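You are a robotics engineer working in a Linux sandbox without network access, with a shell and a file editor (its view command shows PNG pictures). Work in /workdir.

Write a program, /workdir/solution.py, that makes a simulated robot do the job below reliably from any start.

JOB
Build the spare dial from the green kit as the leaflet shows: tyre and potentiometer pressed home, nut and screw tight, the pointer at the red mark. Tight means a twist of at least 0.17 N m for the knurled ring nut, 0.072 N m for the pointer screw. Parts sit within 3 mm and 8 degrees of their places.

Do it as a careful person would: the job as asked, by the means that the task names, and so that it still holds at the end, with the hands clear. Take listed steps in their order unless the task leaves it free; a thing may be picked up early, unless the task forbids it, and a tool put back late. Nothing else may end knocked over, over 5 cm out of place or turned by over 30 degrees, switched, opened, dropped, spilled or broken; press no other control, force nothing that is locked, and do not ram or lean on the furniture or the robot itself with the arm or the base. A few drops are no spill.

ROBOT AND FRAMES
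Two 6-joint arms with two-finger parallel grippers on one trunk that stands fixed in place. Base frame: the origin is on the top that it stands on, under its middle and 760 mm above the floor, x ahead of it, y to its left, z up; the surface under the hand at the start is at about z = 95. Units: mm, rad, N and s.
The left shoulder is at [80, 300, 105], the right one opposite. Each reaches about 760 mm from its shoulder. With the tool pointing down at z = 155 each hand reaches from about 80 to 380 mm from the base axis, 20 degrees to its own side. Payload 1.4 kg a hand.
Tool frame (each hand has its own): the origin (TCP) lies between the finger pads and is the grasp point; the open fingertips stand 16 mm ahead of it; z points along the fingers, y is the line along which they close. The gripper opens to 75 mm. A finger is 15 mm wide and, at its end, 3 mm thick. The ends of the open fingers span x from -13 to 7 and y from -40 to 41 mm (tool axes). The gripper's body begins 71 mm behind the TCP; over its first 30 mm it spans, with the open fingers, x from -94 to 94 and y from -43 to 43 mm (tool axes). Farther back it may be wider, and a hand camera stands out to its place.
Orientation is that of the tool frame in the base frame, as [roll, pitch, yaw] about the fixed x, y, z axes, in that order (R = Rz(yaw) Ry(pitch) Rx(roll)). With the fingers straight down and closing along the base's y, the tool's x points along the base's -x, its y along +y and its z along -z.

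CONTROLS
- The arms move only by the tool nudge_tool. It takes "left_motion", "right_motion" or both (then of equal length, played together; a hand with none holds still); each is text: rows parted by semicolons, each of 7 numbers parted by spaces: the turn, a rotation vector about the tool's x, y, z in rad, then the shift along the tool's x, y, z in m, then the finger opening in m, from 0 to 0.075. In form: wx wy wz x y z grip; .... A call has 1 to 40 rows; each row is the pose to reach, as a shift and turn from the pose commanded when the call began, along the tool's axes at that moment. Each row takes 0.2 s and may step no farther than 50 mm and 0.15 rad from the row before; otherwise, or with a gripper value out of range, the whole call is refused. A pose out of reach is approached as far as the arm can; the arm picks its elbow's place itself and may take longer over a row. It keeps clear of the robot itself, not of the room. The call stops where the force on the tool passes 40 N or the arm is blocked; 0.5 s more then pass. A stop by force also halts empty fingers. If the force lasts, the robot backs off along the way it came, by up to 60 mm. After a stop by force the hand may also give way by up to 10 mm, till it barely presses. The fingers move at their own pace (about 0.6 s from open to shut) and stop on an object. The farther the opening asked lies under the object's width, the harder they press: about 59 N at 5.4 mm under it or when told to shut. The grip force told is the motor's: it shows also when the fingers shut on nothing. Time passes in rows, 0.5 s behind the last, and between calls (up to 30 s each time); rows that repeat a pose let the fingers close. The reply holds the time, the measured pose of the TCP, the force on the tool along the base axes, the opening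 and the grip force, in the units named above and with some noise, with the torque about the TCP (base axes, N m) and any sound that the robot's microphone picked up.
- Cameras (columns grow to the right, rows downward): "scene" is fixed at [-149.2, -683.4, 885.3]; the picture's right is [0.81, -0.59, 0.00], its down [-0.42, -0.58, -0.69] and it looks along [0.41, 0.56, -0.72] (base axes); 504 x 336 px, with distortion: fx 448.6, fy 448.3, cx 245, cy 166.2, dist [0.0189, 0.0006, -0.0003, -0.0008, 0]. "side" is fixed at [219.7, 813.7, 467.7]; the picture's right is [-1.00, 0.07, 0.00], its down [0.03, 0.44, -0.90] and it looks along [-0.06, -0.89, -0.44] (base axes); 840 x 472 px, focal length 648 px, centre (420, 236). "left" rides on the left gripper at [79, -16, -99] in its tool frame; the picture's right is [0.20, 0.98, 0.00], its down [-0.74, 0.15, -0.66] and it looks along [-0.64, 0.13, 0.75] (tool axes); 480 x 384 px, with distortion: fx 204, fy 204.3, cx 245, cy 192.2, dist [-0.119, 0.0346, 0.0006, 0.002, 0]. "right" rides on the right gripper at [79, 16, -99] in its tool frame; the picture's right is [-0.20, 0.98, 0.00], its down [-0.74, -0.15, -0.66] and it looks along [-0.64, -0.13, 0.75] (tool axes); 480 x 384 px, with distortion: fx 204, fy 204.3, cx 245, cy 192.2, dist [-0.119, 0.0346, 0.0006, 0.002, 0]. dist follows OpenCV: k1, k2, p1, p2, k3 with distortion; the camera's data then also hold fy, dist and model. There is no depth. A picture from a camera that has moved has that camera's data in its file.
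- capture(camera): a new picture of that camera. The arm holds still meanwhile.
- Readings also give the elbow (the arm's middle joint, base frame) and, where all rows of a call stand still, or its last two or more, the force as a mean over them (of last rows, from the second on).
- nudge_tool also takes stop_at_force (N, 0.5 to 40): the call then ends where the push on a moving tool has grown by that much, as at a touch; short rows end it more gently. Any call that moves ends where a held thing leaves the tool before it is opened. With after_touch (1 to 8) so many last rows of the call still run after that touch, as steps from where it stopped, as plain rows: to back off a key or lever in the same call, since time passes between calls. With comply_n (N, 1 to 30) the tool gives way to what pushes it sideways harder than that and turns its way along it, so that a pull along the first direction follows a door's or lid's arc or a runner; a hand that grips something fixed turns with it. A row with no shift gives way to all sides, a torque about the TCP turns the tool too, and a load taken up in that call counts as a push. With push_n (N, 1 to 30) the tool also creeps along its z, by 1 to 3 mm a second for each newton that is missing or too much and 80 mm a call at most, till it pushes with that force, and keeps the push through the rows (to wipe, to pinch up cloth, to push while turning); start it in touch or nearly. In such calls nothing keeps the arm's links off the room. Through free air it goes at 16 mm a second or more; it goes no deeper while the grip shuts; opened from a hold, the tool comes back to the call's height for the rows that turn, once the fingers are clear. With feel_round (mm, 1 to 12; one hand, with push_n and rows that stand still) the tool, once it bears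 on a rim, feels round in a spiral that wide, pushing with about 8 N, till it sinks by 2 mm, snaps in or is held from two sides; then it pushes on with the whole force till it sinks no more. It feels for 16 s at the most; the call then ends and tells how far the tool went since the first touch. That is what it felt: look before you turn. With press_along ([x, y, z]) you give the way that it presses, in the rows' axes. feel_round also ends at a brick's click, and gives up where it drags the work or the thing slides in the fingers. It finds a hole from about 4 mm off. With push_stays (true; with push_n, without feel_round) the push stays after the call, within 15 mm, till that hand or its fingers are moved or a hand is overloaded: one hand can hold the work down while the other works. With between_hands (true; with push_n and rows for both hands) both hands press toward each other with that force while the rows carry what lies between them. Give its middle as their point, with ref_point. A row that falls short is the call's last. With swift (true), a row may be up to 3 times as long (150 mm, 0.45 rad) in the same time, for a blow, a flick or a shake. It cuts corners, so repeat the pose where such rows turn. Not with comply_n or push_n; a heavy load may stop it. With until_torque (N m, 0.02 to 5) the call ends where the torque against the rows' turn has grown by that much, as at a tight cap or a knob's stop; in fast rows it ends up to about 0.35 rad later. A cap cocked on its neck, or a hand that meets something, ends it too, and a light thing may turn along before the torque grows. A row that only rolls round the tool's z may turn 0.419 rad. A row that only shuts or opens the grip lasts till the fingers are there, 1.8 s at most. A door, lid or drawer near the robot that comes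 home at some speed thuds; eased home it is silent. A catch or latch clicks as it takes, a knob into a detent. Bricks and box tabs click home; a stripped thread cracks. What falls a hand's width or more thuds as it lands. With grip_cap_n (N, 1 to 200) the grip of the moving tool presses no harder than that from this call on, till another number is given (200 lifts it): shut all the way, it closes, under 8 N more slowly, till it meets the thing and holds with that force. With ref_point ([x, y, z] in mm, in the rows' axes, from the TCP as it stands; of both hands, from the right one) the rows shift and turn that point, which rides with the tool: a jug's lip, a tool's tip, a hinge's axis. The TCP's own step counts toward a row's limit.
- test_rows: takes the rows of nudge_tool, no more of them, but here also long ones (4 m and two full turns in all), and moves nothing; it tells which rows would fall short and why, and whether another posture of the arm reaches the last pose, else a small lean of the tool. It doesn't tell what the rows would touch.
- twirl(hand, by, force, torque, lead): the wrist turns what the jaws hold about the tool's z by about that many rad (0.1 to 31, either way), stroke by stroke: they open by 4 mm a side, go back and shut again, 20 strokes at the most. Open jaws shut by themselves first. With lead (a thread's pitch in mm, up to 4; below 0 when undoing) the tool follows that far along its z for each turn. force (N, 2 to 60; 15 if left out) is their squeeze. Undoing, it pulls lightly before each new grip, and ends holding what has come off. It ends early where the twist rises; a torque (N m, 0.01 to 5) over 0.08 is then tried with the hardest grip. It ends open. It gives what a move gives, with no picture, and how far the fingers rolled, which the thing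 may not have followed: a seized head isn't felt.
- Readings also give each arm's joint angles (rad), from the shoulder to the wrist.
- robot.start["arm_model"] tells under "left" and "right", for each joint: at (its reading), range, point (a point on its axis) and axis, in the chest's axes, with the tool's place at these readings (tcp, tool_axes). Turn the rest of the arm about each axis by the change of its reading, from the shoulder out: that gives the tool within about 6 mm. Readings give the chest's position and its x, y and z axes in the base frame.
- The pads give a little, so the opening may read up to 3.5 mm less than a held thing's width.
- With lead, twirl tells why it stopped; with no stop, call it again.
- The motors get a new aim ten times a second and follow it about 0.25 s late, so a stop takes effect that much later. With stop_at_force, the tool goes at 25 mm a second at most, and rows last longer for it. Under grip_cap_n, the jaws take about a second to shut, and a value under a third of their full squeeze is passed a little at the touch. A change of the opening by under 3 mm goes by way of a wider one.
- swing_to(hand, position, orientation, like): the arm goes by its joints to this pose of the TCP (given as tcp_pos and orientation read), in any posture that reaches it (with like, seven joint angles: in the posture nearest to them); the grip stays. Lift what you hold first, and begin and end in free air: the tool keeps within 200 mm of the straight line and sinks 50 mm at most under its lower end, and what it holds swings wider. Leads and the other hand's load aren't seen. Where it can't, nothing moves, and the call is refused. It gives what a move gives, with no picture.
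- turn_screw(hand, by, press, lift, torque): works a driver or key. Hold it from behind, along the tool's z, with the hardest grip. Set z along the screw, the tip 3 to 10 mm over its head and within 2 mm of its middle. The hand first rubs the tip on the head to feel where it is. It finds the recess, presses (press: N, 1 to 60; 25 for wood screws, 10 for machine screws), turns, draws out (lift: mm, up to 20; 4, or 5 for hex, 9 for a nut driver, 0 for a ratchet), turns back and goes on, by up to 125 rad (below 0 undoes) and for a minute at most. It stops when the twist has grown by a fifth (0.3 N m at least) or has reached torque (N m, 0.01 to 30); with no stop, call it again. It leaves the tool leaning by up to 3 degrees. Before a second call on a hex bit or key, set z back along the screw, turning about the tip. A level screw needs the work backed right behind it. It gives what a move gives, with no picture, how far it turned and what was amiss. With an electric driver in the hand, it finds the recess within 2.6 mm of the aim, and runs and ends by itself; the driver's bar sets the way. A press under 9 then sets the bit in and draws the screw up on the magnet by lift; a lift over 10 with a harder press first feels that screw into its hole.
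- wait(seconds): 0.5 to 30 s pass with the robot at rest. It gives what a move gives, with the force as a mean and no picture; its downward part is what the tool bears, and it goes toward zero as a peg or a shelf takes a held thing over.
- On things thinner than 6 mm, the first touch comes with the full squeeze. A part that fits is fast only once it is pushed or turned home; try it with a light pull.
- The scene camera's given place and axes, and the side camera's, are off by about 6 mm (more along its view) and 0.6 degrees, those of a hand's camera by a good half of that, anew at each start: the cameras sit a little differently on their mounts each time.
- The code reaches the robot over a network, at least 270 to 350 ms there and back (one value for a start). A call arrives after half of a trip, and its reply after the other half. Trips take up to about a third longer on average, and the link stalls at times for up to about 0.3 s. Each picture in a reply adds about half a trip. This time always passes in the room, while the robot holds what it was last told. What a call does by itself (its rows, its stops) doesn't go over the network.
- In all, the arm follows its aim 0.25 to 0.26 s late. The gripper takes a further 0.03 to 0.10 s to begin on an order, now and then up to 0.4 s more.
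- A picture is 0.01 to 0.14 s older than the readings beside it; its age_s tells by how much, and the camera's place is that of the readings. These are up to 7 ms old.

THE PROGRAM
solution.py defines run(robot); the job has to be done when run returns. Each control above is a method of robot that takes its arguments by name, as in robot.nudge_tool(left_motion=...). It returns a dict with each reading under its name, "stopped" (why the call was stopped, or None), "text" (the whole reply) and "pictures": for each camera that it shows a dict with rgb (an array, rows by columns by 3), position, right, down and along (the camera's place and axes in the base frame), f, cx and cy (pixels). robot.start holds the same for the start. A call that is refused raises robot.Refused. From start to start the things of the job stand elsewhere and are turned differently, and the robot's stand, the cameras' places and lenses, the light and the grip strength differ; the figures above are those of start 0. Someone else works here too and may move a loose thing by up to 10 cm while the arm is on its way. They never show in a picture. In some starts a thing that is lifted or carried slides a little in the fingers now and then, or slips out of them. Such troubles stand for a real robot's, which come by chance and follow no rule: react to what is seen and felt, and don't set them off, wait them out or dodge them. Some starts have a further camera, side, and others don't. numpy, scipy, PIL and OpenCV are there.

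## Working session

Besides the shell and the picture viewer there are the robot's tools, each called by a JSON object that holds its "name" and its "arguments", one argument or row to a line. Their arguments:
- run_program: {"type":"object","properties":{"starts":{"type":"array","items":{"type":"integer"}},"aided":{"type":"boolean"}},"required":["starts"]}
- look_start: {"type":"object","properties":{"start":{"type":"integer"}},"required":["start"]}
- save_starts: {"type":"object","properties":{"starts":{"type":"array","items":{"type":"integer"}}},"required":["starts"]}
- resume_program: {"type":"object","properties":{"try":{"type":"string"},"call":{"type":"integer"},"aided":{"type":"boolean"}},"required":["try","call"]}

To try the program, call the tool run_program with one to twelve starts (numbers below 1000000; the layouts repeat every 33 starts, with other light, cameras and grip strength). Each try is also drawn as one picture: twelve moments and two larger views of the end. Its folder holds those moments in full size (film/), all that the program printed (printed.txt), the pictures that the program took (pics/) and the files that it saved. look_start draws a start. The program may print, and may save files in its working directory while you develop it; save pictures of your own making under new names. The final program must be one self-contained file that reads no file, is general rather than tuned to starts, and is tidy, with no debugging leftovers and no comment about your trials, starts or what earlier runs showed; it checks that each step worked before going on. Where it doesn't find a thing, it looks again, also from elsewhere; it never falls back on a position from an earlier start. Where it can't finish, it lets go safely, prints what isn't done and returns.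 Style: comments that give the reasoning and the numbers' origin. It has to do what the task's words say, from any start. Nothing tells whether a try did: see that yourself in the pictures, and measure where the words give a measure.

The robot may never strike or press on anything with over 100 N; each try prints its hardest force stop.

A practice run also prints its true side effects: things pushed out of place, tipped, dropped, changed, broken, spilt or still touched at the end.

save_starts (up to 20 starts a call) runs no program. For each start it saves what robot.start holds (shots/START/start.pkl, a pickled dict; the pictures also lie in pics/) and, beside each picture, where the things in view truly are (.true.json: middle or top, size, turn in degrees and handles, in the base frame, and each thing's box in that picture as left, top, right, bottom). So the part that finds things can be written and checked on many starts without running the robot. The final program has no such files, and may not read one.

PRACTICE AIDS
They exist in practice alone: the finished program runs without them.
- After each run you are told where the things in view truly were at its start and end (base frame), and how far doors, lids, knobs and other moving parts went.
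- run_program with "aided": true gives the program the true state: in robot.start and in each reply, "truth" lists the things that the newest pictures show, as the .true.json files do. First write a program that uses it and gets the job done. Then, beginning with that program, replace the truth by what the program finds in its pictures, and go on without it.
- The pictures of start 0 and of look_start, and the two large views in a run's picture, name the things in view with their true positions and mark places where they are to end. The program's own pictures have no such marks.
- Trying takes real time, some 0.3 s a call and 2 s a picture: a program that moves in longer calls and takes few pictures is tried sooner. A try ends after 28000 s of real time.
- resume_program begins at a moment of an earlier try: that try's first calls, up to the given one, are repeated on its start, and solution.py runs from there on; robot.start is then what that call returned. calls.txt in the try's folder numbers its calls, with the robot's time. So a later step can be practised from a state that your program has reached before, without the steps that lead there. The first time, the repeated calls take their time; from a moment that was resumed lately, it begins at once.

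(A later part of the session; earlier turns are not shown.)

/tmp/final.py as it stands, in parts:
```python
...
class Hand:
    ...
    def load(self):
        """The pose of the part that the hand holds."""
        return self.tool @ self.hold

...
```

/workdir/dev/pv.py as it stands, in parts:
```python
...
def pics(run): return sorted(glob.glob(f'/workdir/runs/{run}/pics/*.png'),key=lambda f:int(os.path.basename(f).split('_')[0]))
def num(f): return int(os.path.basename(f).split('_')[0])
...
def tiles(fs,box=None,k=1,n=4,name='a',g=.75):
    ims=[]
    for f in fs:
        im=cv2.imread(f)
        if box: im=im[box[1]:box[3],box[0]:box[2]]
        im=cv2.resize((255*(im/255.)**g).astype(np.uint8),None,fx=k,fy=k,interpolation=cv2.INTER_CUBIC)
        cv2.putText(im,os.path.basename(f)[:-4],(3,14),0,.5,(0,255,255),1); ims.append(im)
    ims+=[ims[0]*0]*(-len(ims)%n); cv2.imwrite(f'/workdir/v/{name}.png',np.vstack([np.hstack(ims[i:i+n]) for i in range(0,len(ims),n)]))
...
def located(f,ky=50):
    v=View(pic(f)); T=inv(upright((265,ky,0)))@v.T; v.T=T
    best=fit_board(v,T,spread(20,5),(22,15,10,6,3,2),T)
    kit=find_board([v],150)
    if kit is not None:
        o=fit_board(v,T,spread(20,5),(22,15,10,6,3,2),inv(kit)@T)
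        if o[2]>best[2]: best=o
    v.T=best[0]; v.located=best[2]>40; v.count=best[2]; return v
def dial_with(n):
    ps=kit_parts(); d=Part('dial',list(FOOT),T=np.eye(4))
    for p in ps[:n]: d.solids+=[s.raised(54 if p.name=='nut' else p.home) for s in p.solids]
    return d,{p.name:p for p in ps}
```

View /workdir/runs/037_start157/film.png

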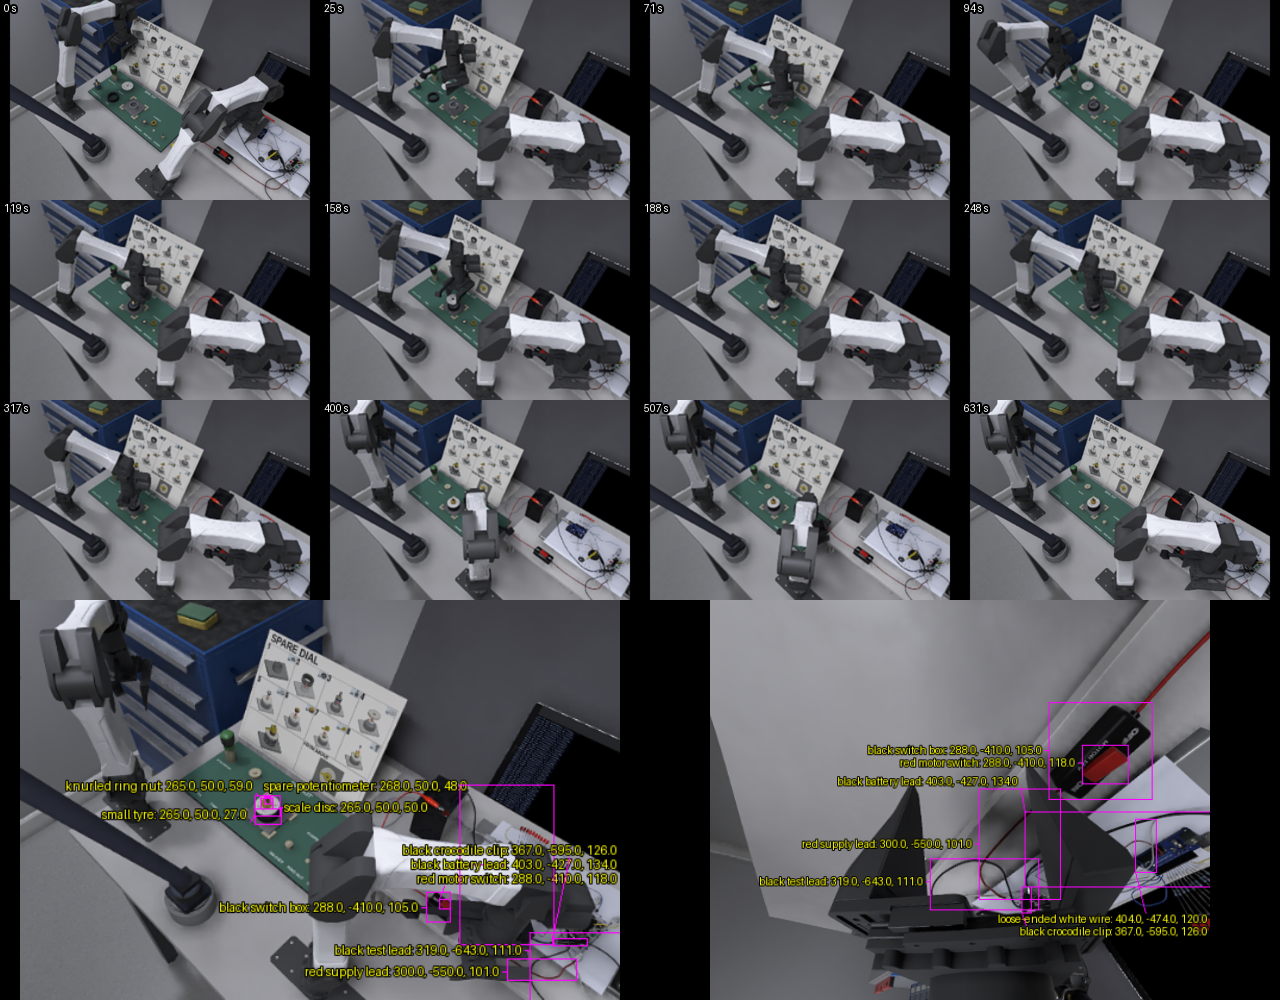

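```bash
cd /workdir; cat dev/pv.py; ls runs/037_start157/pics | grep png | tail -34 | tr '\n' ' '; sed -n 195,229p runs/037_start157/calls.txt | tr '\n' ';'
```

```text
import json,glob,cv2,numpy as np,sys,os
def pics(run): return sorted(glob.glob(f'/workdir/runs/{run}/pics/*.png'),key=lambda f:int(os.path.basename(f).split('_')[0]))
def num(f): return int(os.path.basename(f).split('_')[0])
def pic(f):
    d=json.load(open(f[:-3]+'json')); d['rgb']=cv2.imread(f)[...,::-1].copy(); return d
def tiles(fs,box=None,k=1,n=4,name='a',g=.75):
    ims=[]
    for f in fs:
        im=cv2.imread(f)
        if box: im=im[box[1]:box[3],box[0]:box[2]]
        im=cv2.resize((255*(im/255.)**g).astype(np.uint8),None,fx=k,fy=k,interpolation=cv2.INTER_CUBIC)
        cv2.putText(im,os.path.basename(f)[:-4],(3,14),0,.5,(0,255,255),1); ims.append(im)
    ims+=[ims[0]*0]*(-len(ims)%n); cv2.imwrite(f'/workdir/v/{name}.png',np.vstack([np.hstack(ims[i:i+n]) for i in range(0,len(ims),n)]))
sys.path.insert(0,'/workdir')
from solution import *
np.set_printoptions(precision=2,suppress=True,linewidth=170)
def located(f,ky=50):
    v=View(pic(f)); T=inv(upright((265,ky,0)))@v.T; v.T=T
    best=fit_board(v,T,spread(20,5),(22,15,10,6,3,2),T)
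    kit=find_board([v],150)
    if kit is not None:
        o=fit_board(v,T,spread(20,5),(22,15,10,6,3,2),inv(kit)@T)
        if o[2]>best[2]: best=o
    v.T=best[0]; v.located=best[2]>40; v.count=best[2]; return v
def dial_with(n):
    ps=kit_parts(); d=Part('dial',list(FOOT),T=np.eye(4))
    for p in ps[:n]: d.solids+=[s.raised(54 if p.name=='nut' else p.home) for s in p.solids]
    return d,{p.name:p for p in ps}
203_left.png 207_left.png 210_left.png 214_left.png 217_left.png 221_left.png 224_left.png 234_left.png 238_right.png 240_right.png 242_right.png 250_right.png 255_right.png 257_right.png 261_left.png 263_left.png 273_right.png 275_right.png 277_right.png 283_right.png 285_right.png 287_right.png 293_right.png 295_right.png 297_right.png 302_right.png 305_right.png 307_right.png 313_right.png 315_right.png 317_right.png 323_right.png 325_right.png 327_right.png 195 374.8 s nudge_tool;196 376.1 s nudge_tool;197 381.6 s nudge_tool;198 382.9 s nudge_tool;199 384.5 s nudge_tool;200 384.9 s capture;201 392.5 s nudge_tool;202 400.1 s nudge_tool;203 400.4 s capture;204 401.7 s nudge_tool;205 402.1 s capture;206 404.0 s nudge_tool;207 404.4 s capture;208 405.6 s nudge_tool;209 406.7 s nudge_tool;210 407.9 s nudge_tool;211 409.0 s nudge_tool;212 410.3 s nudge_tool;213 411.8 s nudge_tool;214 412.8 s nudge_tool;215 413.2 s capture;216 419.5 s nudge_tool;217 420.9 s nudge_tool;218 424.4 s nudge_tool;219 424.7 s capture;220 438.5 s nudge_tool;221 438.9 s capture;222 453.2 s nudge_tool;223 461.9 s nudge_tool;224 462.2 s capture;225 463.6 s nudge_tool;226 463.9 s capture;227 465.6 s nudge_tool;228 466.7 s nudge_tool;229 467.7 s nudge_tool;
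```

```bash
cd /workdir; cat src/h_handle.py
```

```text
# ---------------------------------------------------------------------------- taking and placing

FAIR = 0.04     # the least rating of a grasp that is taken without a second try at it


def straight_grasps(part):
    """Tool poses in the part's frame that have the fingers along its axis."""
    return [pointing_down((0, 0, part.tips + TIP), heading * DEG)
            for heading in part.flats or range(0, 360, 15)]


def gripped(part, tool):
    """The part's pose in the tool's frame once the pads have squared and centred it."""
    hold = inv(tool) @ part.T
    heading = np.arctan2(-hold[1, 0], hold[1, 1])       # of the pads, about the part's axis
    if part.flats:
        heading = min(np.array(part.flats) * DEG, key=lambda flat: abs(wrap(flat - heading)))
    normal = hold[:3, :3] @ level(heading + np.pi / 2)
    axis = np.cross(normal, EY)
    R = rot(axis * np.arctan2(norm(axis), normal[1]) / (norm(axis) + 1e-9)) @ hold[:3, :3]
    return pose(apply(hold, part.grasp_point) * (1, 0, 1) - R @ part.grasp_point, R)


def off_the_floor(part, T):
    """The tool pose T, drawn back until the open fingers just clear what the part lies on."""
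    tips = np.array([(x, y * (part.opening / 2 + d), TIP) for x in (-7.5, 7.5) for y in (-1, 1)
                     for d in (-part.opening / 4, 3)])
    P, underside = apply(T, tips), apply(part.T, part.hull)[:, 2].min()
    floor = underside + 0.5 if underside > 32 else floor_under(P)    # only the dial is so high
    return T @ pose((0, 0, min(0, (P[:, 2] - floor).min() / -T[2, 2])))


def any_grasps(part):
    """Tool poses that hold the part somehow, each with marks up to 1, the best first.

    Leaning by more than 36 degrees, the gripper's body or its camera would meet the bench."""
    lying = 45 * DEG < tilt_of(part.T) < 135 * DEG
    point = apply(part.T, (0, 0, part.waist) if lying and part.waist else part.grasp_point)
    bite = np.clip(part.width / 3, BITE, 9) if lying else BITE
    rolls = part.sunk and not stands(part.T)            # a fallen screw or driver has no side to keep
    sides = level(np.array(not rolls and part.flats or range(0, 180, 5)) * DEG) @ part.T[:3, :3].T
    x, y, _ = sides[np.abs(sides[:, 2]).argmin()]       # the pads meet this side squarely
    found = []
    for heading, pitch, roll, aside in product(np.arctan2(y, x) + np.arange(0, 360, 15) * DEG,
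                                               (0, 12, -12, 24, -24, 36, -36), (0, 15, -15),
                                               (-4, 0, 4) if part.name == 'screw' else (0,)):
        T = pointing_down(point, heading, pitch * DEG) @ pose(R=rot(EX * roll * DEG))
        T = T @ pose((aside, 0, bite - TIP))
        raised = off_the_floor(part, T)
        # Shutting turns the part by this much; rolling on its side costs it nothing.
        turn = turn_of(part.T[:3, :3].T @ (T @ gripped(part, T))[:3, :3])
        askew = norm(turn * (1, 1, 0 if rolls else part.T[2, 2])) / DEG
        left = bite - norm(raised[:3, 3] - T[:3, 3])
        if askew < 20 and left > (1.5 if lying else -1):
            found.append(((1 - askew / 25) * (1 - abs(pitch) / 120 - abs(roll) / 50), raised))
    return sorted(found, key=lambda grasp: -grasp[0])


def tipped(hold, degrees):
    """The turn of an upright part by so much that takes the hand that holds it toward upright."""
    axis = np.cross(hold[2, :3], -EZ)
    return pose(R=rot(axis / (norm(axis) + 1e-9) * degrees * DEG))


def settled(part, T):
    """The pose in which a part comes to rest that is let go at T."""
    if tilt_of(T) > 35 * DEG:
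        return rested(part, T)
    return upright(part.stand if part.kept_at(T) else (*T[:2, 3], BOARD_TOP), yaw_of(T))


def good_enough(options):
    """The first of these (marks, pose) with marks over a half, or else the best."""
    best = (0, None)
    for option in options:
        best = max(best, option, key=lambda option: option[0])
        if best[0] > 0.5:
            break
    return best


def holds_straight(hand):
    """Pushing and turning work only with the fingers about along the part's axis, and well on it."""
    return hand.hold[2, 2] < -np.cos(12 * DEG) and hand.hold[2, 3] < hand.held.tips + TIP + 16


def turns_of(part, T):
    """The poses at T that will do: one for a keyed part, any turn for the others."""
    return [T @ upright(0, yaw * DEG) for yaw in ([0] if part.keyed else range(0, 360, 15))]


class Handler(Scout):
    """Takes parts, turns them in its grip by way of the board, and puts them down."""

    def __init__(self, robot, kit):
        super().__init__(robot, kit)
        self.failed = []        # the grasps (hand, tool pose) tried since something was last taken

    def rate_pick(self, hand, part, T):
        again = sum(other is hand and norm(between(T, tried) / (15, 15, 15, 0.4, 0.4, 0.4)) < 1
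                    for other, tried in self.failed)
        return self.rate(hand, T, -part.clear * T[:3, 2], part.opening) * 0.2 ** again

    def rate_put(self, hand, part, hold, goal):
        T = goal @ inv(hold)
        if norm(goal[:2, 3]) < 5:
            if part.name == 'screwdriver':      # only the nearer arm stays upright over the screw
                return float(hand is self.nearer_first(np.zeros(2))[0])
            return self.rate(hand, T, (part.entry + 10 - goal[2, 3]) * EZ, part.opening, (part, self.dial))
        # The camera should look down on the board, and to find a hole it has to.
        sunk = part.sunk * part.kept_at(goal)
        sight = np.clip(-2 * (T @ hand.lens)[2, 2], 0.3 * (sunk == 0), 1) ** 2
        T = shifted(T, 0.4 * sunk * EZ)         # the last of the way into a holder it may slide
        return sight and sight * (0.6 - 0.4 * T[2, 2]) * self.rate(hand, T, (0.6 * sunk + 15) * EZ,
                                                                   part.opening, (part,))

    def home_of(self, part):
        """Where on the dial the part is to be brought."""
        return self.dial.T @ upright((0, 0, part.home))

    def direct_grasp(self, part):
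        """The best (marks, hand, tool pose) that takes the part to the dial in one go."""
        best = (0, None, None)
        for hand in self.hands:
            grasps = straight_grasps(part)
            tools = [off_the_floor(part, part.T @ G) for G in grasps]
            picks = [self.rate_pick(hand, part, T) for T in tools]
            if max(picks) == 0:
                continue
            puts = [self.rate_put(hand, part, inv(G), self.home_of(part)) for G in grasps]
            for T, pick, put in zip(tools, picks, puts):
                # The camera sees most of the board when it looks along it, toward the middle.
                sight = np.cos(heading_of(T) - np.arctan2(-T[1, 3], 150 - T[0, 3]))
                marks = pick * (put if part.keyed else max(puts)) * (0.85 + 0.15 * sight)
                if marks > best[0]:
                    best = (marks, hand, T)
        return best

    def free_spots(self, part, hand, every=3, count=6):
        """Places on the board with room for the part and the fingers, the handiest first."""
        spots = np.array([(x, y, BOARD_TOP) for x in range(-65, 86, 20) for y in range(-210, 211, 20)])
        radius = max(norm(part.hull[:, :2]).max(), 0.35 * part.hull[:, 2].max())
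        spots = spots[self.clearance(spots + 8 * EZ, [part]) > radius + 16]
        spots = spots[box(*BOARD, 0, 0).sideways(spots[:, :2]) < -radius - 3]
        # The arm is most at ease some 300 mm from its shoulder, and the way should be short.
        effort = np.abs(norm((spots - hand.shoulder)[:, :2]) - 300) + 0.3 * norm(spots)
        return spots[np.argsort(effort)][::every][:count]

    def upright_places(self, part, hand, hold):
        """Poses (marks, pose) in which the hand can let the part go so that it ends upright.

        Screw and driver stand only where the kit keeps them. The others are squat, and tip onto
        their base from up to 25 degrees, which spares the hand as much of its lean."""
        if part.name in ('screw', 'screwdriver'):
            goals = [(1 - bool(part.flats) * abs(yaw) / 400, upright(part.stand, yaw * DEG))
                     for yaw in sorted(range(-180, 180, 15), key=abs)]
        else:
            lean = np.arccos(-hold[2, 2]) / DEG
            tilt = 0 if lean < 30 else min(lean - 30, 25)
            goals = [(1 - tilt / 50, rested(part, upright(spot, yaw * DEG) @ tipped(hold, tilt)))
                     for spot in self.free_spots(part, hand) for yaw in range(0, 360, 15)]
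        for worth, goal in goals:
            marks = worth * self.rate_put(hand, part, hold, goal)
            if marks > 0:
                yield marks, goal

    def lying_places(self, part, hand, hold):
        """Likewise for a part that cannot be stood up at once: it is laid on its side with its base
        away from the shoulder, since that way the hand can lean the most when it takes it again."""
        tilt = max(85, np.arccos(-hold[2, 2]) / DEG - 33)       # from over 125 it would fall on its top
        for spot, yaw in product(self.free_spots(part, hand), range(0, 360 * (tilt < 125), 15)):
            R = rot(EZ * yaw * DEG) @ tipped(hold, tilt)[:3, :3]
            goal = rested(part, pose(spot - R @ part.hull.mean(0), R))
            outward = -R[:, 2] @ level(hand.bearing(spot))
            if outward > 0.3 and self.clearance(apply(goal, part.hull), [part]).min() > 10:
                marks = outward * self.rate_put(hand, part, hold, goal)
                if marks > 0:
                    yield marks, goal

    def plan(self, part):
        """The hand and the tool pose with which to take the part."""
        best = self.direct_grasp(part) if stands(part.T) else (0, None, None)
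        if best[0] >= FAIR:
            return best[1:]
        options = [(marks * self.rate_pick(hand, part, T), hand, T)
                   for marks, T in any_grasps(part) for hand in self.hands]
        options = sorted((o for o in options if o[0] > 0), key=lambda option: -option[0])[:60]
        for places in (self.upright_places, self.lying_places):
            for pick, hand, T in options:
                if pick > 4 * best[0]:      # what goes by way of the board is worth half as much
                    put = good_enough(places(part, hand, gripped(part, T)))[0]
                    best = max(best, (pick * put / 2, hand, T), key=lambda option: option[0])
            if best[0] > 0:
                return best[1:]
        raise Trouble(f'no hand can take the {part.name} where it lies')

    def hover(self, part):
        """Brings a hand over the part and sees it there. Returns the hand and its grasp on it."""
        for _ in range(6):
            for other in self.parts:
                if other.T is None or other is part and part.views:
                    self.find(other)
            hand, T = self.plan(part)
            before, grasp = part.T, inv(part.T) @ T
            self.failed.append((hand, T))
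            self.acquaint(hand)
            self.make_way(hand)
            self.travel(hand, T @ pose((0, 0, -part.clear)), part.opening)
            view = self.look(hand)
            for other in self.parts:        # someone may have moved any of them meanwhile
                if other is not part and not other.stand:
                    self.confirm(other, view)
            if not self.confirm(part, view):
                part.lose()
                continue
            oriented, change = self.orient(part), between(before, part.T)
            if oriented and norm(change[:3]) < 6 and norm(change[3:]) < 10 * DEG:
                return hand, grasp
            self.failed.pop()
        raise Trouble(f'the {part.name} is never found where it was seen')

    def see_between_fingers(self, hand, part):
        """A last look places hand and part anew, so that its errors cancel between them."""
        before = hand.tool
        view = self.look(hand)
        guess = shifted(part.T, between(before, hand.tool)[:3] * (1, 1, 0))
        quality, T = refit(part.views[-2:] + (view,), part, guess, self.backdrop(part), 1)
        if quality > part.proof and norm(between(guess, T)[:3]) < 4:
            part.T = T

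    def take(self, part):
        """Picks the part up and returns the hand that holds it."""
        hand, grasp = self.hover(part)
        tool = lambda back: off_the_floor(part, part.T @ grasp) @ pose((0, 0, -back))
        hand.go(hand.eased(tool(16)))
        self.confirm(part, self.look(hand))
        if part.T is None:
            raise Trouble(f'the {part.name} is gone from under the hand')
        hand.settle(tool(14), 1.2)
        if hand.go(tool(1), speed=4, stop_at_force=8) and norm(between(hand.tool, tool(0))[:3]) > 4:
            raise Trouble(f'the fingers have met something on the way to the {part.name}')
        self.see_between_fingers(hand, part)
        hand.settle(tool(0))
        if part.bare and not (stands(part.T) if part.sunk else part.kept_at(part.T)):
            hand.go(tool(-6), speed=2, stop_at_force=3)     # so low that the tips must be on the ground
        hand.grip(0)
        # Across the corners a square is up to 1.41 times as wide.
        if not 0.8 * part.width < hand.width < part.width * (1.5 if part.flats else 1.1) + 1.5:
            hand.grip(part.opening)
            part.lose()
            raise Trouble(f'the fingers have missed the {part.name}')
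        hand.held, hand.hold = part, gripped(part, hand.tool)
        if part.name == 'screwdriver' and holds_straight(hand) and hand.width > part.width + 2:
            hand.hold = hand.hold @ upright(0, 90 * DEG)    # its wider sides, which look much the same
        part.first = part.T if part.first is None else part.first
        part.T, part.views, part.last, self.failed = None, (), None, []
        # Back the way it came: far enough to clear the posts and the driver's holder.
        hand.back_off(-hand.tool[:3, 2] * max(28, part.sunk + 12))
        self.look(hand)
        if part.kept_at(hand.load) and hand.load[2, 3] < part.stand[2] + part.sunk + 2:
            part.T = settled(part, hand.load)
            self.let_go(hand)
            raise Trouble(f'the {part.name} has slid back into its holder')
        return hand

    def best_goal(self, hand, T):
        """The best (marks, pose) for the held part among those at T that will do."""
        def marks(goal):
            turn = abs(wrap(heading_of(goal @ inv(hand.hold)) - hand.bearing(T[:3, 3])))
            return self.rate_put(hand, hand.held, hand.hold, goal) * (1 - 0.1 * turn)
        return max(((marks(goal), goal) for goal in turns_of(hand.held, T)), key=lambda g: g[0])

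    def holder(self, part):
        return next((hand for hand in self.hands if hand.held is part), None)

    def bring(self, part):
        """Gets the part into a hand that can take it to the dial. Returns the hand and the goal."""
        hand = self.holder(part)
        for _ in range(4):
            hand = hand or self.take(part)
            marks, goal = self.best_goal(hand, self.home_of(part))
            if marks > 0 and holds_straight(hand):
                return hand, goal
            self.stand_up(hand)
            hand = None
        raise Trouble(f'the {part.name} cannot be held the right way')

    def stand_up(self, hand):
        """Puts the held part down upright, where and so turned that it is easily taken to the dial."""
        part = hand.held

        def onward(put, goal):
            part.T = settled(part, goal)
            marks, part.T = self.direct_grasp(part)[0], None
            return put * max(marks, 1e-3), goal

        places = sorted(self.upright_places(part, hand, hand.hold), key=lambda place: -round(place[0], 1))
        goal = good_enough(onward(*place) for place in places[:40])[1]
        goal = good_enough(self.lying_places(part, hand, hand.hold))[1] if goal is None else goal
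        if goal is None:
            raise Trouble(f'there is no place to put the {part.name} down')
        self.put_down(hand, goal)

    def put_down(self, hand, goal):
        part = hand.held
        at = lambda z: shifted(goal, (z - goal[2, 3]) * EZ)
        sunk = part.sunk * part.kept_at(goal)
        self.align(hand, at, goal[2, 3] + sunk + 6)
        self.feed(hand, at, goal[2, 3], 0.55 * sunk or 7)
        part.T = settled(part, hand.load)
        self.let_go(hand)
        self.confirm(part, self.look(hand))

    def align(self, hand, at, height):
        """Carries the held part to the pose at(height), which pictures on the way may correct."""
        self.make_way(hand)
        self.travel(hand, at(height + 6) @ inv(hand.hold))
        for within in (1.0, 0.5):
            self.aim_load(hand, at, height, within)

    def aim_load(self, hand, at, height, within):
        self.see_dial(self.look(hand))
        hand.settle(at(height) @ inv(hand.hold), within, point=hand.hold[:3, 3])

    def lower(self, hand, T, force):
        """The load toward the pose T at 10 mm a second, until it bears with this force."""
        hand.go(T @ inv(hand.hold), speed=2, stop_at_force=force)

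    def feed(self, hand, at, bottom, within):
        """Lowers the held part along at(z) until it bears within so many mm of the height bottom.

        The parts have 0.5 mm of play and the arm lands to 1 mm, so one often bears on a rim. Then it
        feels round there and aims anew by turns; the force grows, in case friction stopped it."""
        for attempt in range(8):
            self.lower(hand, at(bottom - 14), 4 + attempt / 2)
            height = hand.load[2, 3]
            # What keeps bearing a little high has rather slid in the fingers.
            if height < bottom + within or attempt > 2 and height < min(bottom + 7, hand.held.entry - 2):
                return
            if attempt % 2 == 0:
                hand.circle()
            else:
                hand.go(at(height + 5) @ inv(hand.hold), speed=3)
                # The pads centre a part between them, but it may sit off along them: try both ways.
                hand.hold = shifted(hand.hold, {3: 2.5, 5: -5, 7: 2.5}.get(attempt, 0) * EX)
                self.aim_load(hand, at, height + 3, 0.4)
        hand.back_off(max(hand.held.entry + 8 - height, 15) * EZ)
        raise Trouble(f'the {hand.held.name} does not go down into its place')

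    def let_go(self, hand):
        part, hand.held = hand.held, None
        part.last = hand.load
        hand.grip(part.opening)
        hand.back_off(part.clear * (EZ if -hand.tool[2, 2] > np.cos(15 * DEG) else -hand.tool[:3, 2]))

    def see_dial(self, view):
        """The foot has 1 mm of play in its nest, and each push may shift it."""
        if view.located and norm(view.tool[:2, 3]) < 40:
            T, share = fit_part([view], self.dial, np.eye(4), spread((1, 1, 0.01), (0.01, 0.01, 1)),
                                [BACKDROP], start=self.dial.T)
            if share > 0.4:
                self.dial.T = T
```

```bash
cd /workdir; cat src/d_shapes.py
```

```text
# ---------------------------------------------------------------------------- shapes

class Solid:
    """An upright prism. marked names its edges that show: b(ottom rim), t(op rim), s(ides)."""

    def __init__(self, z0, z1, colour, marked):
        self.z0, self.z1, self.colour, self.marked = z0, z1, colour, marked

    @property
    def rims(self):
        return [z for z, key in ((self.z0, 'b'), (self.z1, 't')) if key in self.marked]

    def raised(self, height):
        other = copy.copy(self)
        other.z0, other.z1 = self.z0 + height, self.z1 + height
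        return other

    def stretch(self, eye, rays):
        """From and to which multiples of the rays they run between the solid's two heights."""
        t = (np.array([[self.z0], [self.z1]]) - eye[2]) / (rays[:, 2] + 1e-12)
        return t.min(0), t.max(0)


class Round(Solid):
    """A cylinder, or a ring where bore is given."""

    def __init__(self, radius, z0, z1, colour=None, marked='bts', bore=0.0, at=(0, 0)):
        super().__init__(z0, z1, colour, marked)
        self.radius, self.bore, self.at = radius, bore, np.array(at, float)
        angles = np.arange(12) * np.pi / 6
        self.outline = self.at + radius * np.c_[np.cos(angles), np.sin(angles)]

    def sideways(self, xy):
        r = norm(xy - self.at)
        return np.maximum(r - self.radius, self.bore - r) if self.bore else r - self.radius

    def entry(self, eye, rays):
        """The multiple of each ray at which it first meets the solid; infinite for a miss."""
        o, d = eye[:2] - self.at, rays[:, :2]
        a, b = (d * d).sum(1) + 1e-12, d @ o

        def within(radius):
            root = b * b - a * (o @ o - radius ** 2)
            half = np.where(root > 0, np.sqrt(np.abs(root)), -np.inf)
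            return (-b - half) / a, (-b + half) / a

        (t0, t1), (r0, r1), (b0, b1) = self.stretch(eye, rays), within(self.radius), within(self.bore)
        t = np.maximum(t0, r0)
        t = np.where((t > b0) & (t < b1), b1, t)
        return np.where(t < np.minimum(t1, r1), t, np.inf)

    def edges(self, eye, step):
        pieces = []
        for radius in (self.radius, self.bore)[:1 + (self.bore > 0)]:
            angles = np.linspace(0, 2 * np.pi, max(12, int(6 * radius / step)), endpoint=False)
            out = np.c_[np.cos(angles), np.sin(angles), 0 * angles]
            pieces += [((*self.at, z) + radius * out, np.cross(EZ, out)) for z in self.rims]
        x, y = eye[:2] - self.at
        if 's' in self.marked and self.z1 - self.z0 > 3 and np.hypot(x, y) > 1.5 * self.radius:
            for a in np.arctan2(y, x) + np.array([-1, 1]) * np.arccos(self.radius / np.hypot(x, y)):
                p = self.at + self.radius * np.array([np.cos(a), np.sin(a)])
                pieces.append(line((*p, self.z0), (*p, self.z1), 1.5 * step))
        return pieces


class Block(Solid):
    """A prism over a convex outline, given anticlockwise."""

    def __init__(self, outline, z0, z1, colour=None, marked='bts'):
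        super().__init__(z0, z1, colour, marked)
        self.outline = np.array(outline, float)
        sides = np.roll(self.outline, -1, 0) - self.outline
        self.normals = np.c_[sides[:, 1], -sides[:, 0]] / norm(sides)[:, None]
        self.levels = (self.outline * self.normals).sum(1)

    def sideways(self, xy):
        return (xy @ self.normals.T - self.levels).max(-1)

    def entry(self, eye, rays):
        rate = rays[:, :2] @ self.normals.T + 1e-12
        t, (t0, t1) = (self.levels - self.normals @ eye[:2]) / rate, self.stretch(eye, rays)
        t0 = np.maximum(t0, np.where(rate < 0, t, -np.inf).max(1))
        return np.where(t0 < np.minimum(t1, np.where(rate > 0, t, np.inf).min(1)), t0, np.inf)

    def edges(self, eye, step):
        pieces = [line((*a, z), (*b, z), step) for z in self.rims
                  for a, b in zip(self.outline, np.roll(self.outline, -1, 0)) if norm(a - b) > 2.2]
        if 's' in self.marked and self.z1 - self.z0 > 4:
            pieces += [line((*p, self.z0), (*p, self.z1), 1.5 * step) for p in self.outline]
        return pieces


def box(x0, x1, y0, y1, *rest):
    return Block([(x0, y0), (x1, y0), (x1, y1), (x0, y1)], *rest)


def square(half, *rest):
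    return box(-half, half, -half, half, *rest)


def handle(half, *rest):
    """A cross-section of the driver's handle: a rounded square, turned as it stands in its holder."""
    way = level((np.arange(20) + 0.5) * np.pi / 10)
    radius = half * (np.abs(way[:, :2] / (1, 0.913)) ** 2.7).sum(1) ** (-1 / 2.7)
    return Block((way * radius[:, None] @ rot(EZ * 11.7 * DEG).T)[:, :2], *rest)


def distance(solids, P):
    """How far the points P lie outside the nearest of these solids; below 0 inside."""
    nearest = np.full(P.shape[:-1], 1e3)
    for solid in solids:
        a = solid.sideways(P[..., :2])
        b = np.maximum(solid.z0 - P[..., 2], P[..., 2] - solid.z1)
        outside = np.hypot(np.maximum(a, 0), np.maximum(b, 0))
        nearest = np.minimum(nearest, outside + np.minimum(np.maximum(a, b), 0))
    return nearest


SQUARE = (0, 90, 180, 270)
HANDLE = 72     # mm from the driver's tip to the middle of its dark grip
BITE = 4        # mm from the fingertips back to the middle of the pads' contact


@dataclass(eq=False)
class Part:
    """A thing of the kit. Its frame has the origin under its axis and, once it is mounted, lies
    like the kit's: keys toward +x, red mark and pointer toward +y."""

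    name: str
    solids: list
    tips: float = 0         # the fingertips' height over its underside when it is held
    width: float = 0        # what the opening reads then
    opening: float = 0      # the opening to come in with
    entry: float = 0        # the height of its underside where it first meets the dial ...
    home: float = 0         # ... and where it is home
    snaps: bool = False     # it is pressed into a catch; the others just slide on
    flats: tuple = ()       # the headings, in degrees, at which the pads meet flat sides
    bare: bool = False      # it is of bare steel
    keyed: bool = False     # it fits only when turned like the foot
    stand: tuple = None     # where the kit keeps it, if that is on a post or in a holder
    sunk: float = 0         # how deep it stands in that holder
    waist: float = 0        # where along its axis it is taken when it lies, if not as it stands
    proof: float = 0.55     # the match, up to 1, that it reaches in a picture and other things don't
    T: np.ndarray = None    # its pose as last seen; None while it is lost or in a hand
    views: tuple = ()       # the pictures that show it at that pose
    last: np.ndarray = None     # while it is lost: its pose before
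    first: np.ndarray = None    # the pose from which it was first taken

    @property
    def hull(self):
        return np.array([(*p, z) for s in self.solids for z in (s.z0, s.z1) for p in s.outline])

    @property
    def grasp_point(self):
        return np.array([0, 0, self.tips + BITE])

    @property
    def clear(self):
        """How far back from the grasp the fingers are well clear of it."""
        return max(35, self.hull[:, 2].max() - self.tips + 8)

    def kept_at(self, T):
        return bool(self.stand) and norm(T[:2, 3] - self.stand[:2]) < 5 and tilt_of(T) < 20 * DEG

    def lose(self):
        self.T, self.views, self.last = None, (), self.last if self.T is None else self.T

    def coloured(self, colour):
        return [solid for solid in self.solids if solid.colour == colour]


def kit_parts():
    """The parts in the leaflet's order. Their measures come from fitting these shapes to
    hand-camera pictures; holes that only show as dark patches are drawn as such."""
    return [
        Part('tyre', [Round(28.8, 1.6, 16.5, 'dark', 'bs', 19.8), Round(28, 16.5, 18, 'dark', 't', 19.8)],
             tips=3, width=56.3, opening=75, entry=36, home=18, snaps=True),
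        Part('potentiometer',
             [Round(15.9, 0.8, 22.3, None, 'b'), Round(16, 22.3, 29, 'blue', 'b'),
              Round(16, 29, 29.7, None, 't'), Round(5.8, 29.7, 45, 'yellow', 'bs'),
              square(4.15, 45, 59.2, None, 'ts'),
              square(2.2, 58.9, 59.22, 'dark', 't'), box(15, 22, -9.5, 9.5, 21, 22.5, 'red', 't')],
             tips=48, width=8.1, opening=28, entry=36, home=18, snaps=True, flats=SQUARE, keyed=True,
             proof=0.42),
        Part('scale', [Round(29.2, -0.3, 4, 'white', 'bt', 6.4), box(-1, 1, 21, 26.4, 3.9, 4.02, 'red', 't')],
             tips=-3, width=56, opening=72, entry=77, home=48, keyed=True, stand=(68, 118, 24)),
        Part('washer', [Round(11.75, 0, 2, None, 't', 6.2)],
             tips=-1.5, width=22.2, opening=36, entry=77, home=52, stand=(-30, -100, 24), bare=True,
             proof=0.5),
        Part('nut', [Round(12.3, 0.1, 9.2, 'yellow', 'bts', 6.35)],
             tips=2, width=23.6, opening=38, entry=77, home=61.6),
        Part('pointer', [square(9.65, 0.2, 15.1, 'yellow'), square(2.7, 14.9, 15.12, 'dark', 't'),
                         Block([(-3.5, 9), (3.5, 9), (1.2, 34.5), (-1.2, 34.5)], 0.1, 3.4, 'yellow')],
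             tips=5.5, width=18.4, opening=36, entry=77, home=65.4, flats=SQUARE, keyed=True),
        Part('screw', [Round(2, 0, 9.8, None, 's'), Round(4.35, 9.8, 13.4, 'dark', 'bt')],
             tips=10.3, width=7.7, opening=20, entry=80.5, home=75, stand=(-30, -212, 20), sunk=10,
             waist=11.6, bare=True, proof=0.3),
        Part('screwdriver',
             [Round(2.6, 5, 12, 'dark', 'bs'), Round(3, 12, 45.1, None, 's'), Round(1, 0, 5, None, ''),
              handle(13.2, 45.1, 55.5, 'green', 'b'), handle(13.25, 55.5, 63, 'dark', 'b'),
              handle(15, 63, 74, 'dark', ''), handle(17.2, 74, 87.5, 'dark', ''),
              handle(17.35, 87.5, 91, 'green', 'b'), handle(12, 91, 96, 'green', '')],
             tips=42, width=28.3, opening=48, entry=89, home=81, flats=(11.7, 191.7),
             stand=(65.2, 208.4, 12), sunk=38, waist=55, proof=0.45)]


FOOT = [box(-40, 40, -45, 45, 12, 18, None, 't'), Round(19.7, 18, 36, None, 't', 16.4)]
# What stands on the board, likewise measured: the nest, the posts of scale, washer and screw, the
# nut's peg and the driver's holder.
FITTINGS = [box(-49, 49, -54, 54, 0, 17), Round(12, 0, 24, at=(68, 118)),
            Round(8, 0, 24, at=(-30, -100)), Round(5, 24, 28, at=(-30, -100)),
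            Round(7.5, 0, 30, at=(-30, -212)), Round(5, 0, 18, at=(-30, -156)),
            Round(13, 0, 50, at=(65.2, 208.4))]


def floor_under(P):
    """The height of the bench, the board or the foot's plate under these points."""
    xy = np.asarray(P, float)[..., :2]
    return np.maximum(*(solid.z1 * (solid.sideways(xy) < 0) for solid in (box(*BOARD, 0, BOARD_TOP), FOOT[0])))
```

```bash
cd /workdir; cat > /tmp/t.py <<'E'
exec(open('/workdir/dev/pv.py').read())
fs=[f for f in pics('037_start157') if 238<=num(f)<=287]
tiles(fs[:12],None,0.85,4)
E
python /tmp/t.py
```

```text
(no output)
```

View /workdir/v/a.png

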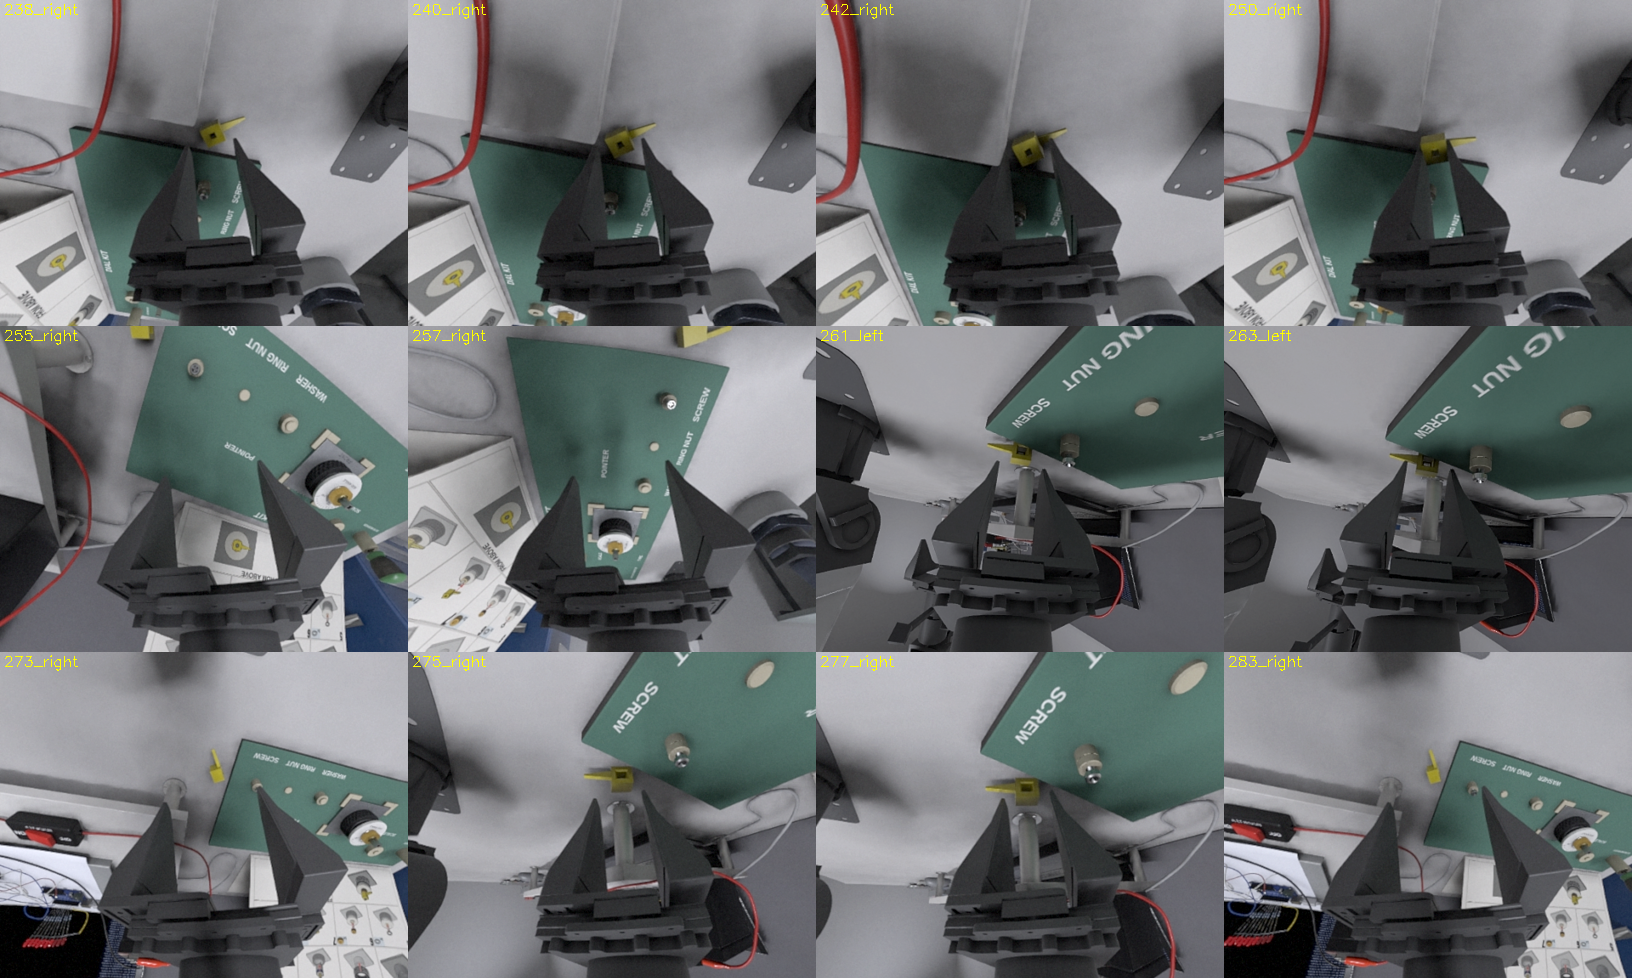

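```bash
cd /workdir; cat src/g_find.py
```

```text
# ---------------------------------------------------------------------------- looking round

# Tool poses (place, heading, pitch) whose pictures together show the board and the bench round it.
SURVEY = [((-60, -190, 175), 40, 10), ((-20, -140, 110), 60, 0),
          ((20, 100, 185), -20, 15), ((0, 40, 130), -30, 0), ((-20, 155, 130), 70, 0)]
# Plain shapes first: what is found no longer misleads the search for the rest.
LOOSE = ['tyre', 'nut', 'potentiometer', 'pointer']


class Scout(Cell):
    """Keeps track of where the parts are."""

    def __init__(self, robot, kit):
        super().__init__(robot, kit)
        self.view = None        # the newest picture

    def look(self, hand):
        """A picture in which the board is found, and with it the hand's true pose."""
        self.view = hand.look()
        if not self.view.located:
            hand.doubt()
            self.view = hand.look()
        return self.view

    def look_from(self, hand, T):
        """The view from the tool pose T; None if the hand cannot get there."""
        if hand.held or self.rate(hand, T, 0 * EZ, OPEN) == 0:
            return None
        try:
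            self.make_way(hand)
            self.travel(hand, T)
        except Trouble as trouble:
            print(f'{trouble}; looking from elsewhere')
            return None
        return self.look(hand)

    def acquaint(self, hand):
        """Until it has seen the board an arm may be 30 mm off, so it first does that in free air."""
        for y, turn in ((150, 0), (110, 40), (190, -40), (60, 0)):
            if hand.sightings < 2:
                place = np.array([-40, np.clip(hand.shoulder[1], -y, y), 140])
                self.look_from(hand, pointing_down(place, hand.bearing(place) + turn * DEG))

    def nearer_first(self, p):
        return sorted(self.hands, key=lambda hand: norm(hand.shoulder[:2] - p[:2]))

    def survey_views(self):
        for place, heading, pitch in SURVEY:
            for hand in self.nearer_first(np.array(place)):
                view = self.look_from(hand, pointing_down(place, heading * DEG, pitch * DEG))
                if view is not None:
                    yield view
                    break

    def views_round(self, p):
        """Pictures of the place p from three sides, then of the whole bench, then of its rim."""
        rim = [(x, y) for x in (-110, 60) for y in (-240, -80, 80, 240)]
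        places = [p] + sorted(np.array(rim, float), key=lambda other: norm(other - p[:2]))
        for place in places:
            for turn in (0, 70, -70) if place is p else (0,):
                for hand, (back, z) in product(self.nearer_first(place),
                                               ((-10, 105), (30, 135), (-20, 135), (80, 135))):
                    heading = hand.bearing(place) + turn * DEG
                    T = pointing_down((*place[:2], z) - back * level(heading), heading)
                    view = self.look_from(hand, T)
                    if view is not None:
                        yield view
                        break
            if place is p:
                yield from self.survey_views()

    def backdrop(self, part):
        return [BACKDROP, SHELF] + self.things(part)

    def confirm(self, part, view):
        """Refines the part's pose from the view, or finds it gone. A view that cannot tell leaves it.

        Right under the hand the board need not show: there it counts where the part is to the hand."""
        others = self.backdrop(part)
        near = norm(view.T[:3, 3] - part.T[:3, 3]) < 300
        placed = view.located or norm(view.tool[:3, 3] - apply(part.T, part.grasp_point)) < part.clear + 25
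        if not (near and placed and Outline(view, part, part.T, others).in_sight > 0.45):
            return False
        views, T = part.views[-3:] + (view,), part.T
        if part.kept_at(T) and abs(T[2, 3] - part.stand[2]) < 4:
            quality, T = refit(views, part, upright(part.stand, yaw_of(T)), others, slack=0.7)
            if part.name == 'screw':    # a few pixels only: the fingers tell better whether it is there
                quality = max(quality, part.proof)
        else:
            turns = np.array([0, -12, 12, -24, 24] if part.flats and stands(T) else [0]) * DEG
            guesses = slide_search(view, part, [T @ upright(0, turn) for turn in turns], 8, others)
            quality, T = max((refit(views, part, guess, others) for guess in [T] + guesses[:2]),
                             key=lambda found: found[0])
        if quality < part.proof:
            part.lose()
            return False
        part.T, part.views = T, views
        return True

    def matches(self, view, part, fallen, on_dial):
        """The part's best matches in the view, as refit gives them, for each place where it may be."""
        others = self.backdrop(part)
        if on_dial:     # on the dial's broad top, on the part mounted last, or dropped onto the axis
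            decks = {max(s.z1 for s in self.dial.solids if np.ptp(s.outline[:, 0]) > w) for w in (18, 38)}
            found = [search(view, part, others, fallen, deck) for deck in decks]
            places = [self.dial.T @ upright(z * EZ) for z in np.arange(part.home, part.entry + 4, 2)]
        else:
            found = [search(view, part, others, fallen)]
            # The screw's post looks much the same when it is empty.
            kept = part.stand and (part.name != 'screw' or part.kept_at(part.last))
            places = [upright(part.stand)] if kept else []
        return found + [refit([view], part, T, others, slack=0.7) for T in places if not fallen]

    def search(self, part, views, earlier=()):
        """Takes the best match of the part in these views for its pose, if they and the earlier
        ones bear it out. One lost over the dial may lie on it; that takes two views to tell."""
        others, best = self.backdrop(part), (part.proof, None, None)
        views = [view for view in views if view.located]
        witnesses = [view for view in earlier if view.located] + views
        aloft = 1 < len(witnesses) < 4 and part.last is not None and norm(part.last[:2, 3]) < 80
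        for fallen, on_dial in product((False, True), (False, True)[:1 + aloft]):
            for view in views:
                # With more freedom a fallen posture matches a little better by chance.
                best = max([best] + [(borne_out(witnesses, part, T, others) - 0.04 * fallen, T, view)
                                     for quality, T in self.matches(view, part, fallen, on_dial)
                                     if quality > part.proof], key=lambda match: match[0])
            # A part that is propped on the board's rim may pass for an upright one; so may a lying screw.
            if (best[0] > part.proof + 0.1 and on_dial == aloft and not on_rim(part, best[1])
                    and (not part.sunk or part.kept_at(best[1]))):
                break
        if best[1] is not None:
            part.T, part.views = best[1], (best[2],)
            for view in witnesses:
                if view is not best[2] and likeness(view, part, part.T, others) > min(part.proof, 0.5):
                    part.views = (view,) + part.views

    def orient(self, part):
        """Turns a part with a red mark as its pictures show. Tells whether they leave no doubt."""
        if not part.coloured('red') or not stands(part.T):
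            return True
        T, votes = turned_by_red(part.views, part, part.T, self.backdrop(part))
        if part.flats:          # the flats tell the turn more finely, but for a quarter
            off = wrap(yaw_of(part.T) - yaw_of(T), 90 * DEG)
            T = T @ upright(0, off if abs(off) < 25 * DEG else 0)
        part.T = T
        return votes > 0.3

    def find(self, part):
        """Looks from one place after another until the part is seen, and how it is turned."""
        if part.T is None and self.view is not None:
            self.search(part, [self.view])
        if part.T is not None and self.orient(part):
            return
        place = part.last if part.T is None else part.T
        earlier = []
        for view in self.views_round(np.zeros(3) if place is None else place[:3, 3]):
            if part.T is not None:
                self.confirm(part, view)
            if part.T is None:
                self.search(part, [view], earlier[-3:] if part.bare or len(earlier) < 3 else ())
            earlier.append(view)
            if part.T is not None and (self.orient(part) or len(earlier) > 2):
                return
        raise Trouble(f'the {part.name} is nowhere to be seen')

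    def survey(self):
        """Lifts both hands from where they start, and finds the parts that lie about."""
        for hand in self.hands:
            # Up, back and leaning outward: the hands start over the leaflet and the wiring.
            T = hand.tool
            out = level(hand.bearing(T[:3, 3]))
            back = min(100, norm(T[:2, 3] - hand.shoulder[:2]) - 200)
            T = moved(T, np.r_[35 * EZ - back * out, np.cross(out, EZ) * 10 * DEG])
            if hand.reading_for(T, hand.q) is not None:
                hand.go(T)
        views = list(self.survey_views())
        for part in sorted((p for p in self.parts if not p.stand), key=lambda p: LOOSE.index(p.name)):
            self.search(part, views)
        self.view = None


def on_rim(part, T):
    """Whether some of the part lies over the board and some beside it, or nearly so."""
    outside = box(*BOARD, 0, 0).sideways(apply(T, part.hull)[:, :2])
    return outside.min() < 6 and outside.max() > -6
```

```bash
cd /workdir; cat > /tmp/t.py <<'E'
exec(open('/workdir/dev/pv.py').read())
fs=[f for f in pics('037_start157') if num(f) in (263,277,287,297,307,317,327,242)]
tiles(fs,(110,60,370,290),1.55,4)
d,ps=dial_with(5)
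lens=None
for f in [f for f in pics('037_start157') if num(f)>=238]:
    v=located(f)
    j=json.load(open(f[:-3]+'json'))
    print(os.path.basename(f), v.located, v.count, v.T[:3,3], v.T[:3,2])
E
python /tmp/t.py
```

```text
238_right.png True 147 [ -17.58 -329.73  172.57] [-0.06  0.49 -0.87]
240_right.png True 98 [ -52.61 -323.4   162.56] [ 0.03  0.44 -0.9 ]
242_right.png True 110 [ -23.87 -324.74  136.83] [-0.03  0.47 -0.88]
250_right.png True 139 [ -16.54 -328.59  162.77] [-0.06  0.49 -0.87]
255_right.png True 197 [ -48.85 -208.51  205.56] [ 0.58  0.3  -0.75]
257_right.png True 241 [  28.38 -248.17  204.54] [-0.08  0.65 -0.76]
261_left.png True 61 [-119.22 -129.65   84.45] [ 0.53 -0.82 -0.23]
263_left.png True 57 [-110.08 -139.01   69.27] [ 0.51 -0.82 -0.24]
273_right.png True 183 [-144.19 -309.82  232.03] [ 0.65  0.14 -0.75]
275_right.png True 59 [-119.14 -172.89  110.11] [ 0.55 -0.71 -0.44]
277_right.png True 60 [-110.62 -174.89   95.06] [ 0.54 -0.71 -0.45]
283_right.png True 169 [-147.77 -302.45  225.87] [ 0.65  0.18 -0.74]
285_right.png True 61 [-117.99 -170.35  109.77] [ 0.55 -0.71 -0.44]
287_right.png True 57 [-109.41 -174.5    95.75] [ 0.53 -0.71 -0.46]
293_right.png True 178 [-144.89 -300.62  227.83] [ 0.65  0.18 -0.74]
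295_right.png True 60 [-120.62 -172.61  109.69] [ 0.56 -0.71 -0.44]
297_right.png True 58 [-110.7  -176.58   94.2 ] [ 0.54 -0.7  -0.46]
302_right.png True 181 [-145.39 -302.23  228.08] [ 0.65  0.18 -0.74]
305_right.png True 62 [-118.48 -171.27  110.42] [ 0.55 -0.71 -0.43]
307_right.png True 61 [-109.88 -177.13   97.39] [ 0.54 -0.7  -0.47]
313_right.png True 174 [-144.79 -302.61  227.35] [ 0.65  0.18 -0.73]
315_right.png True 62 [-120.75 -170.58  109.91] [ 0.55 -0.71 -0.44]
317_right.png True 58 [-112.06 -177.77   96.07] [ 0.55 -0.7  -0.47]
323_right.png True 171 [-145.98 -301.94  227.06] [ 0.65  0.18 -0.74]
325_right.png True 62 [-119.23 -170.71  110.1 ] [ 0.56 -0.71 -0.44]
327_right.png True 60 [-109.98 -176.42   95.9 ] [ 0.54 -0.7  -0.47]
```

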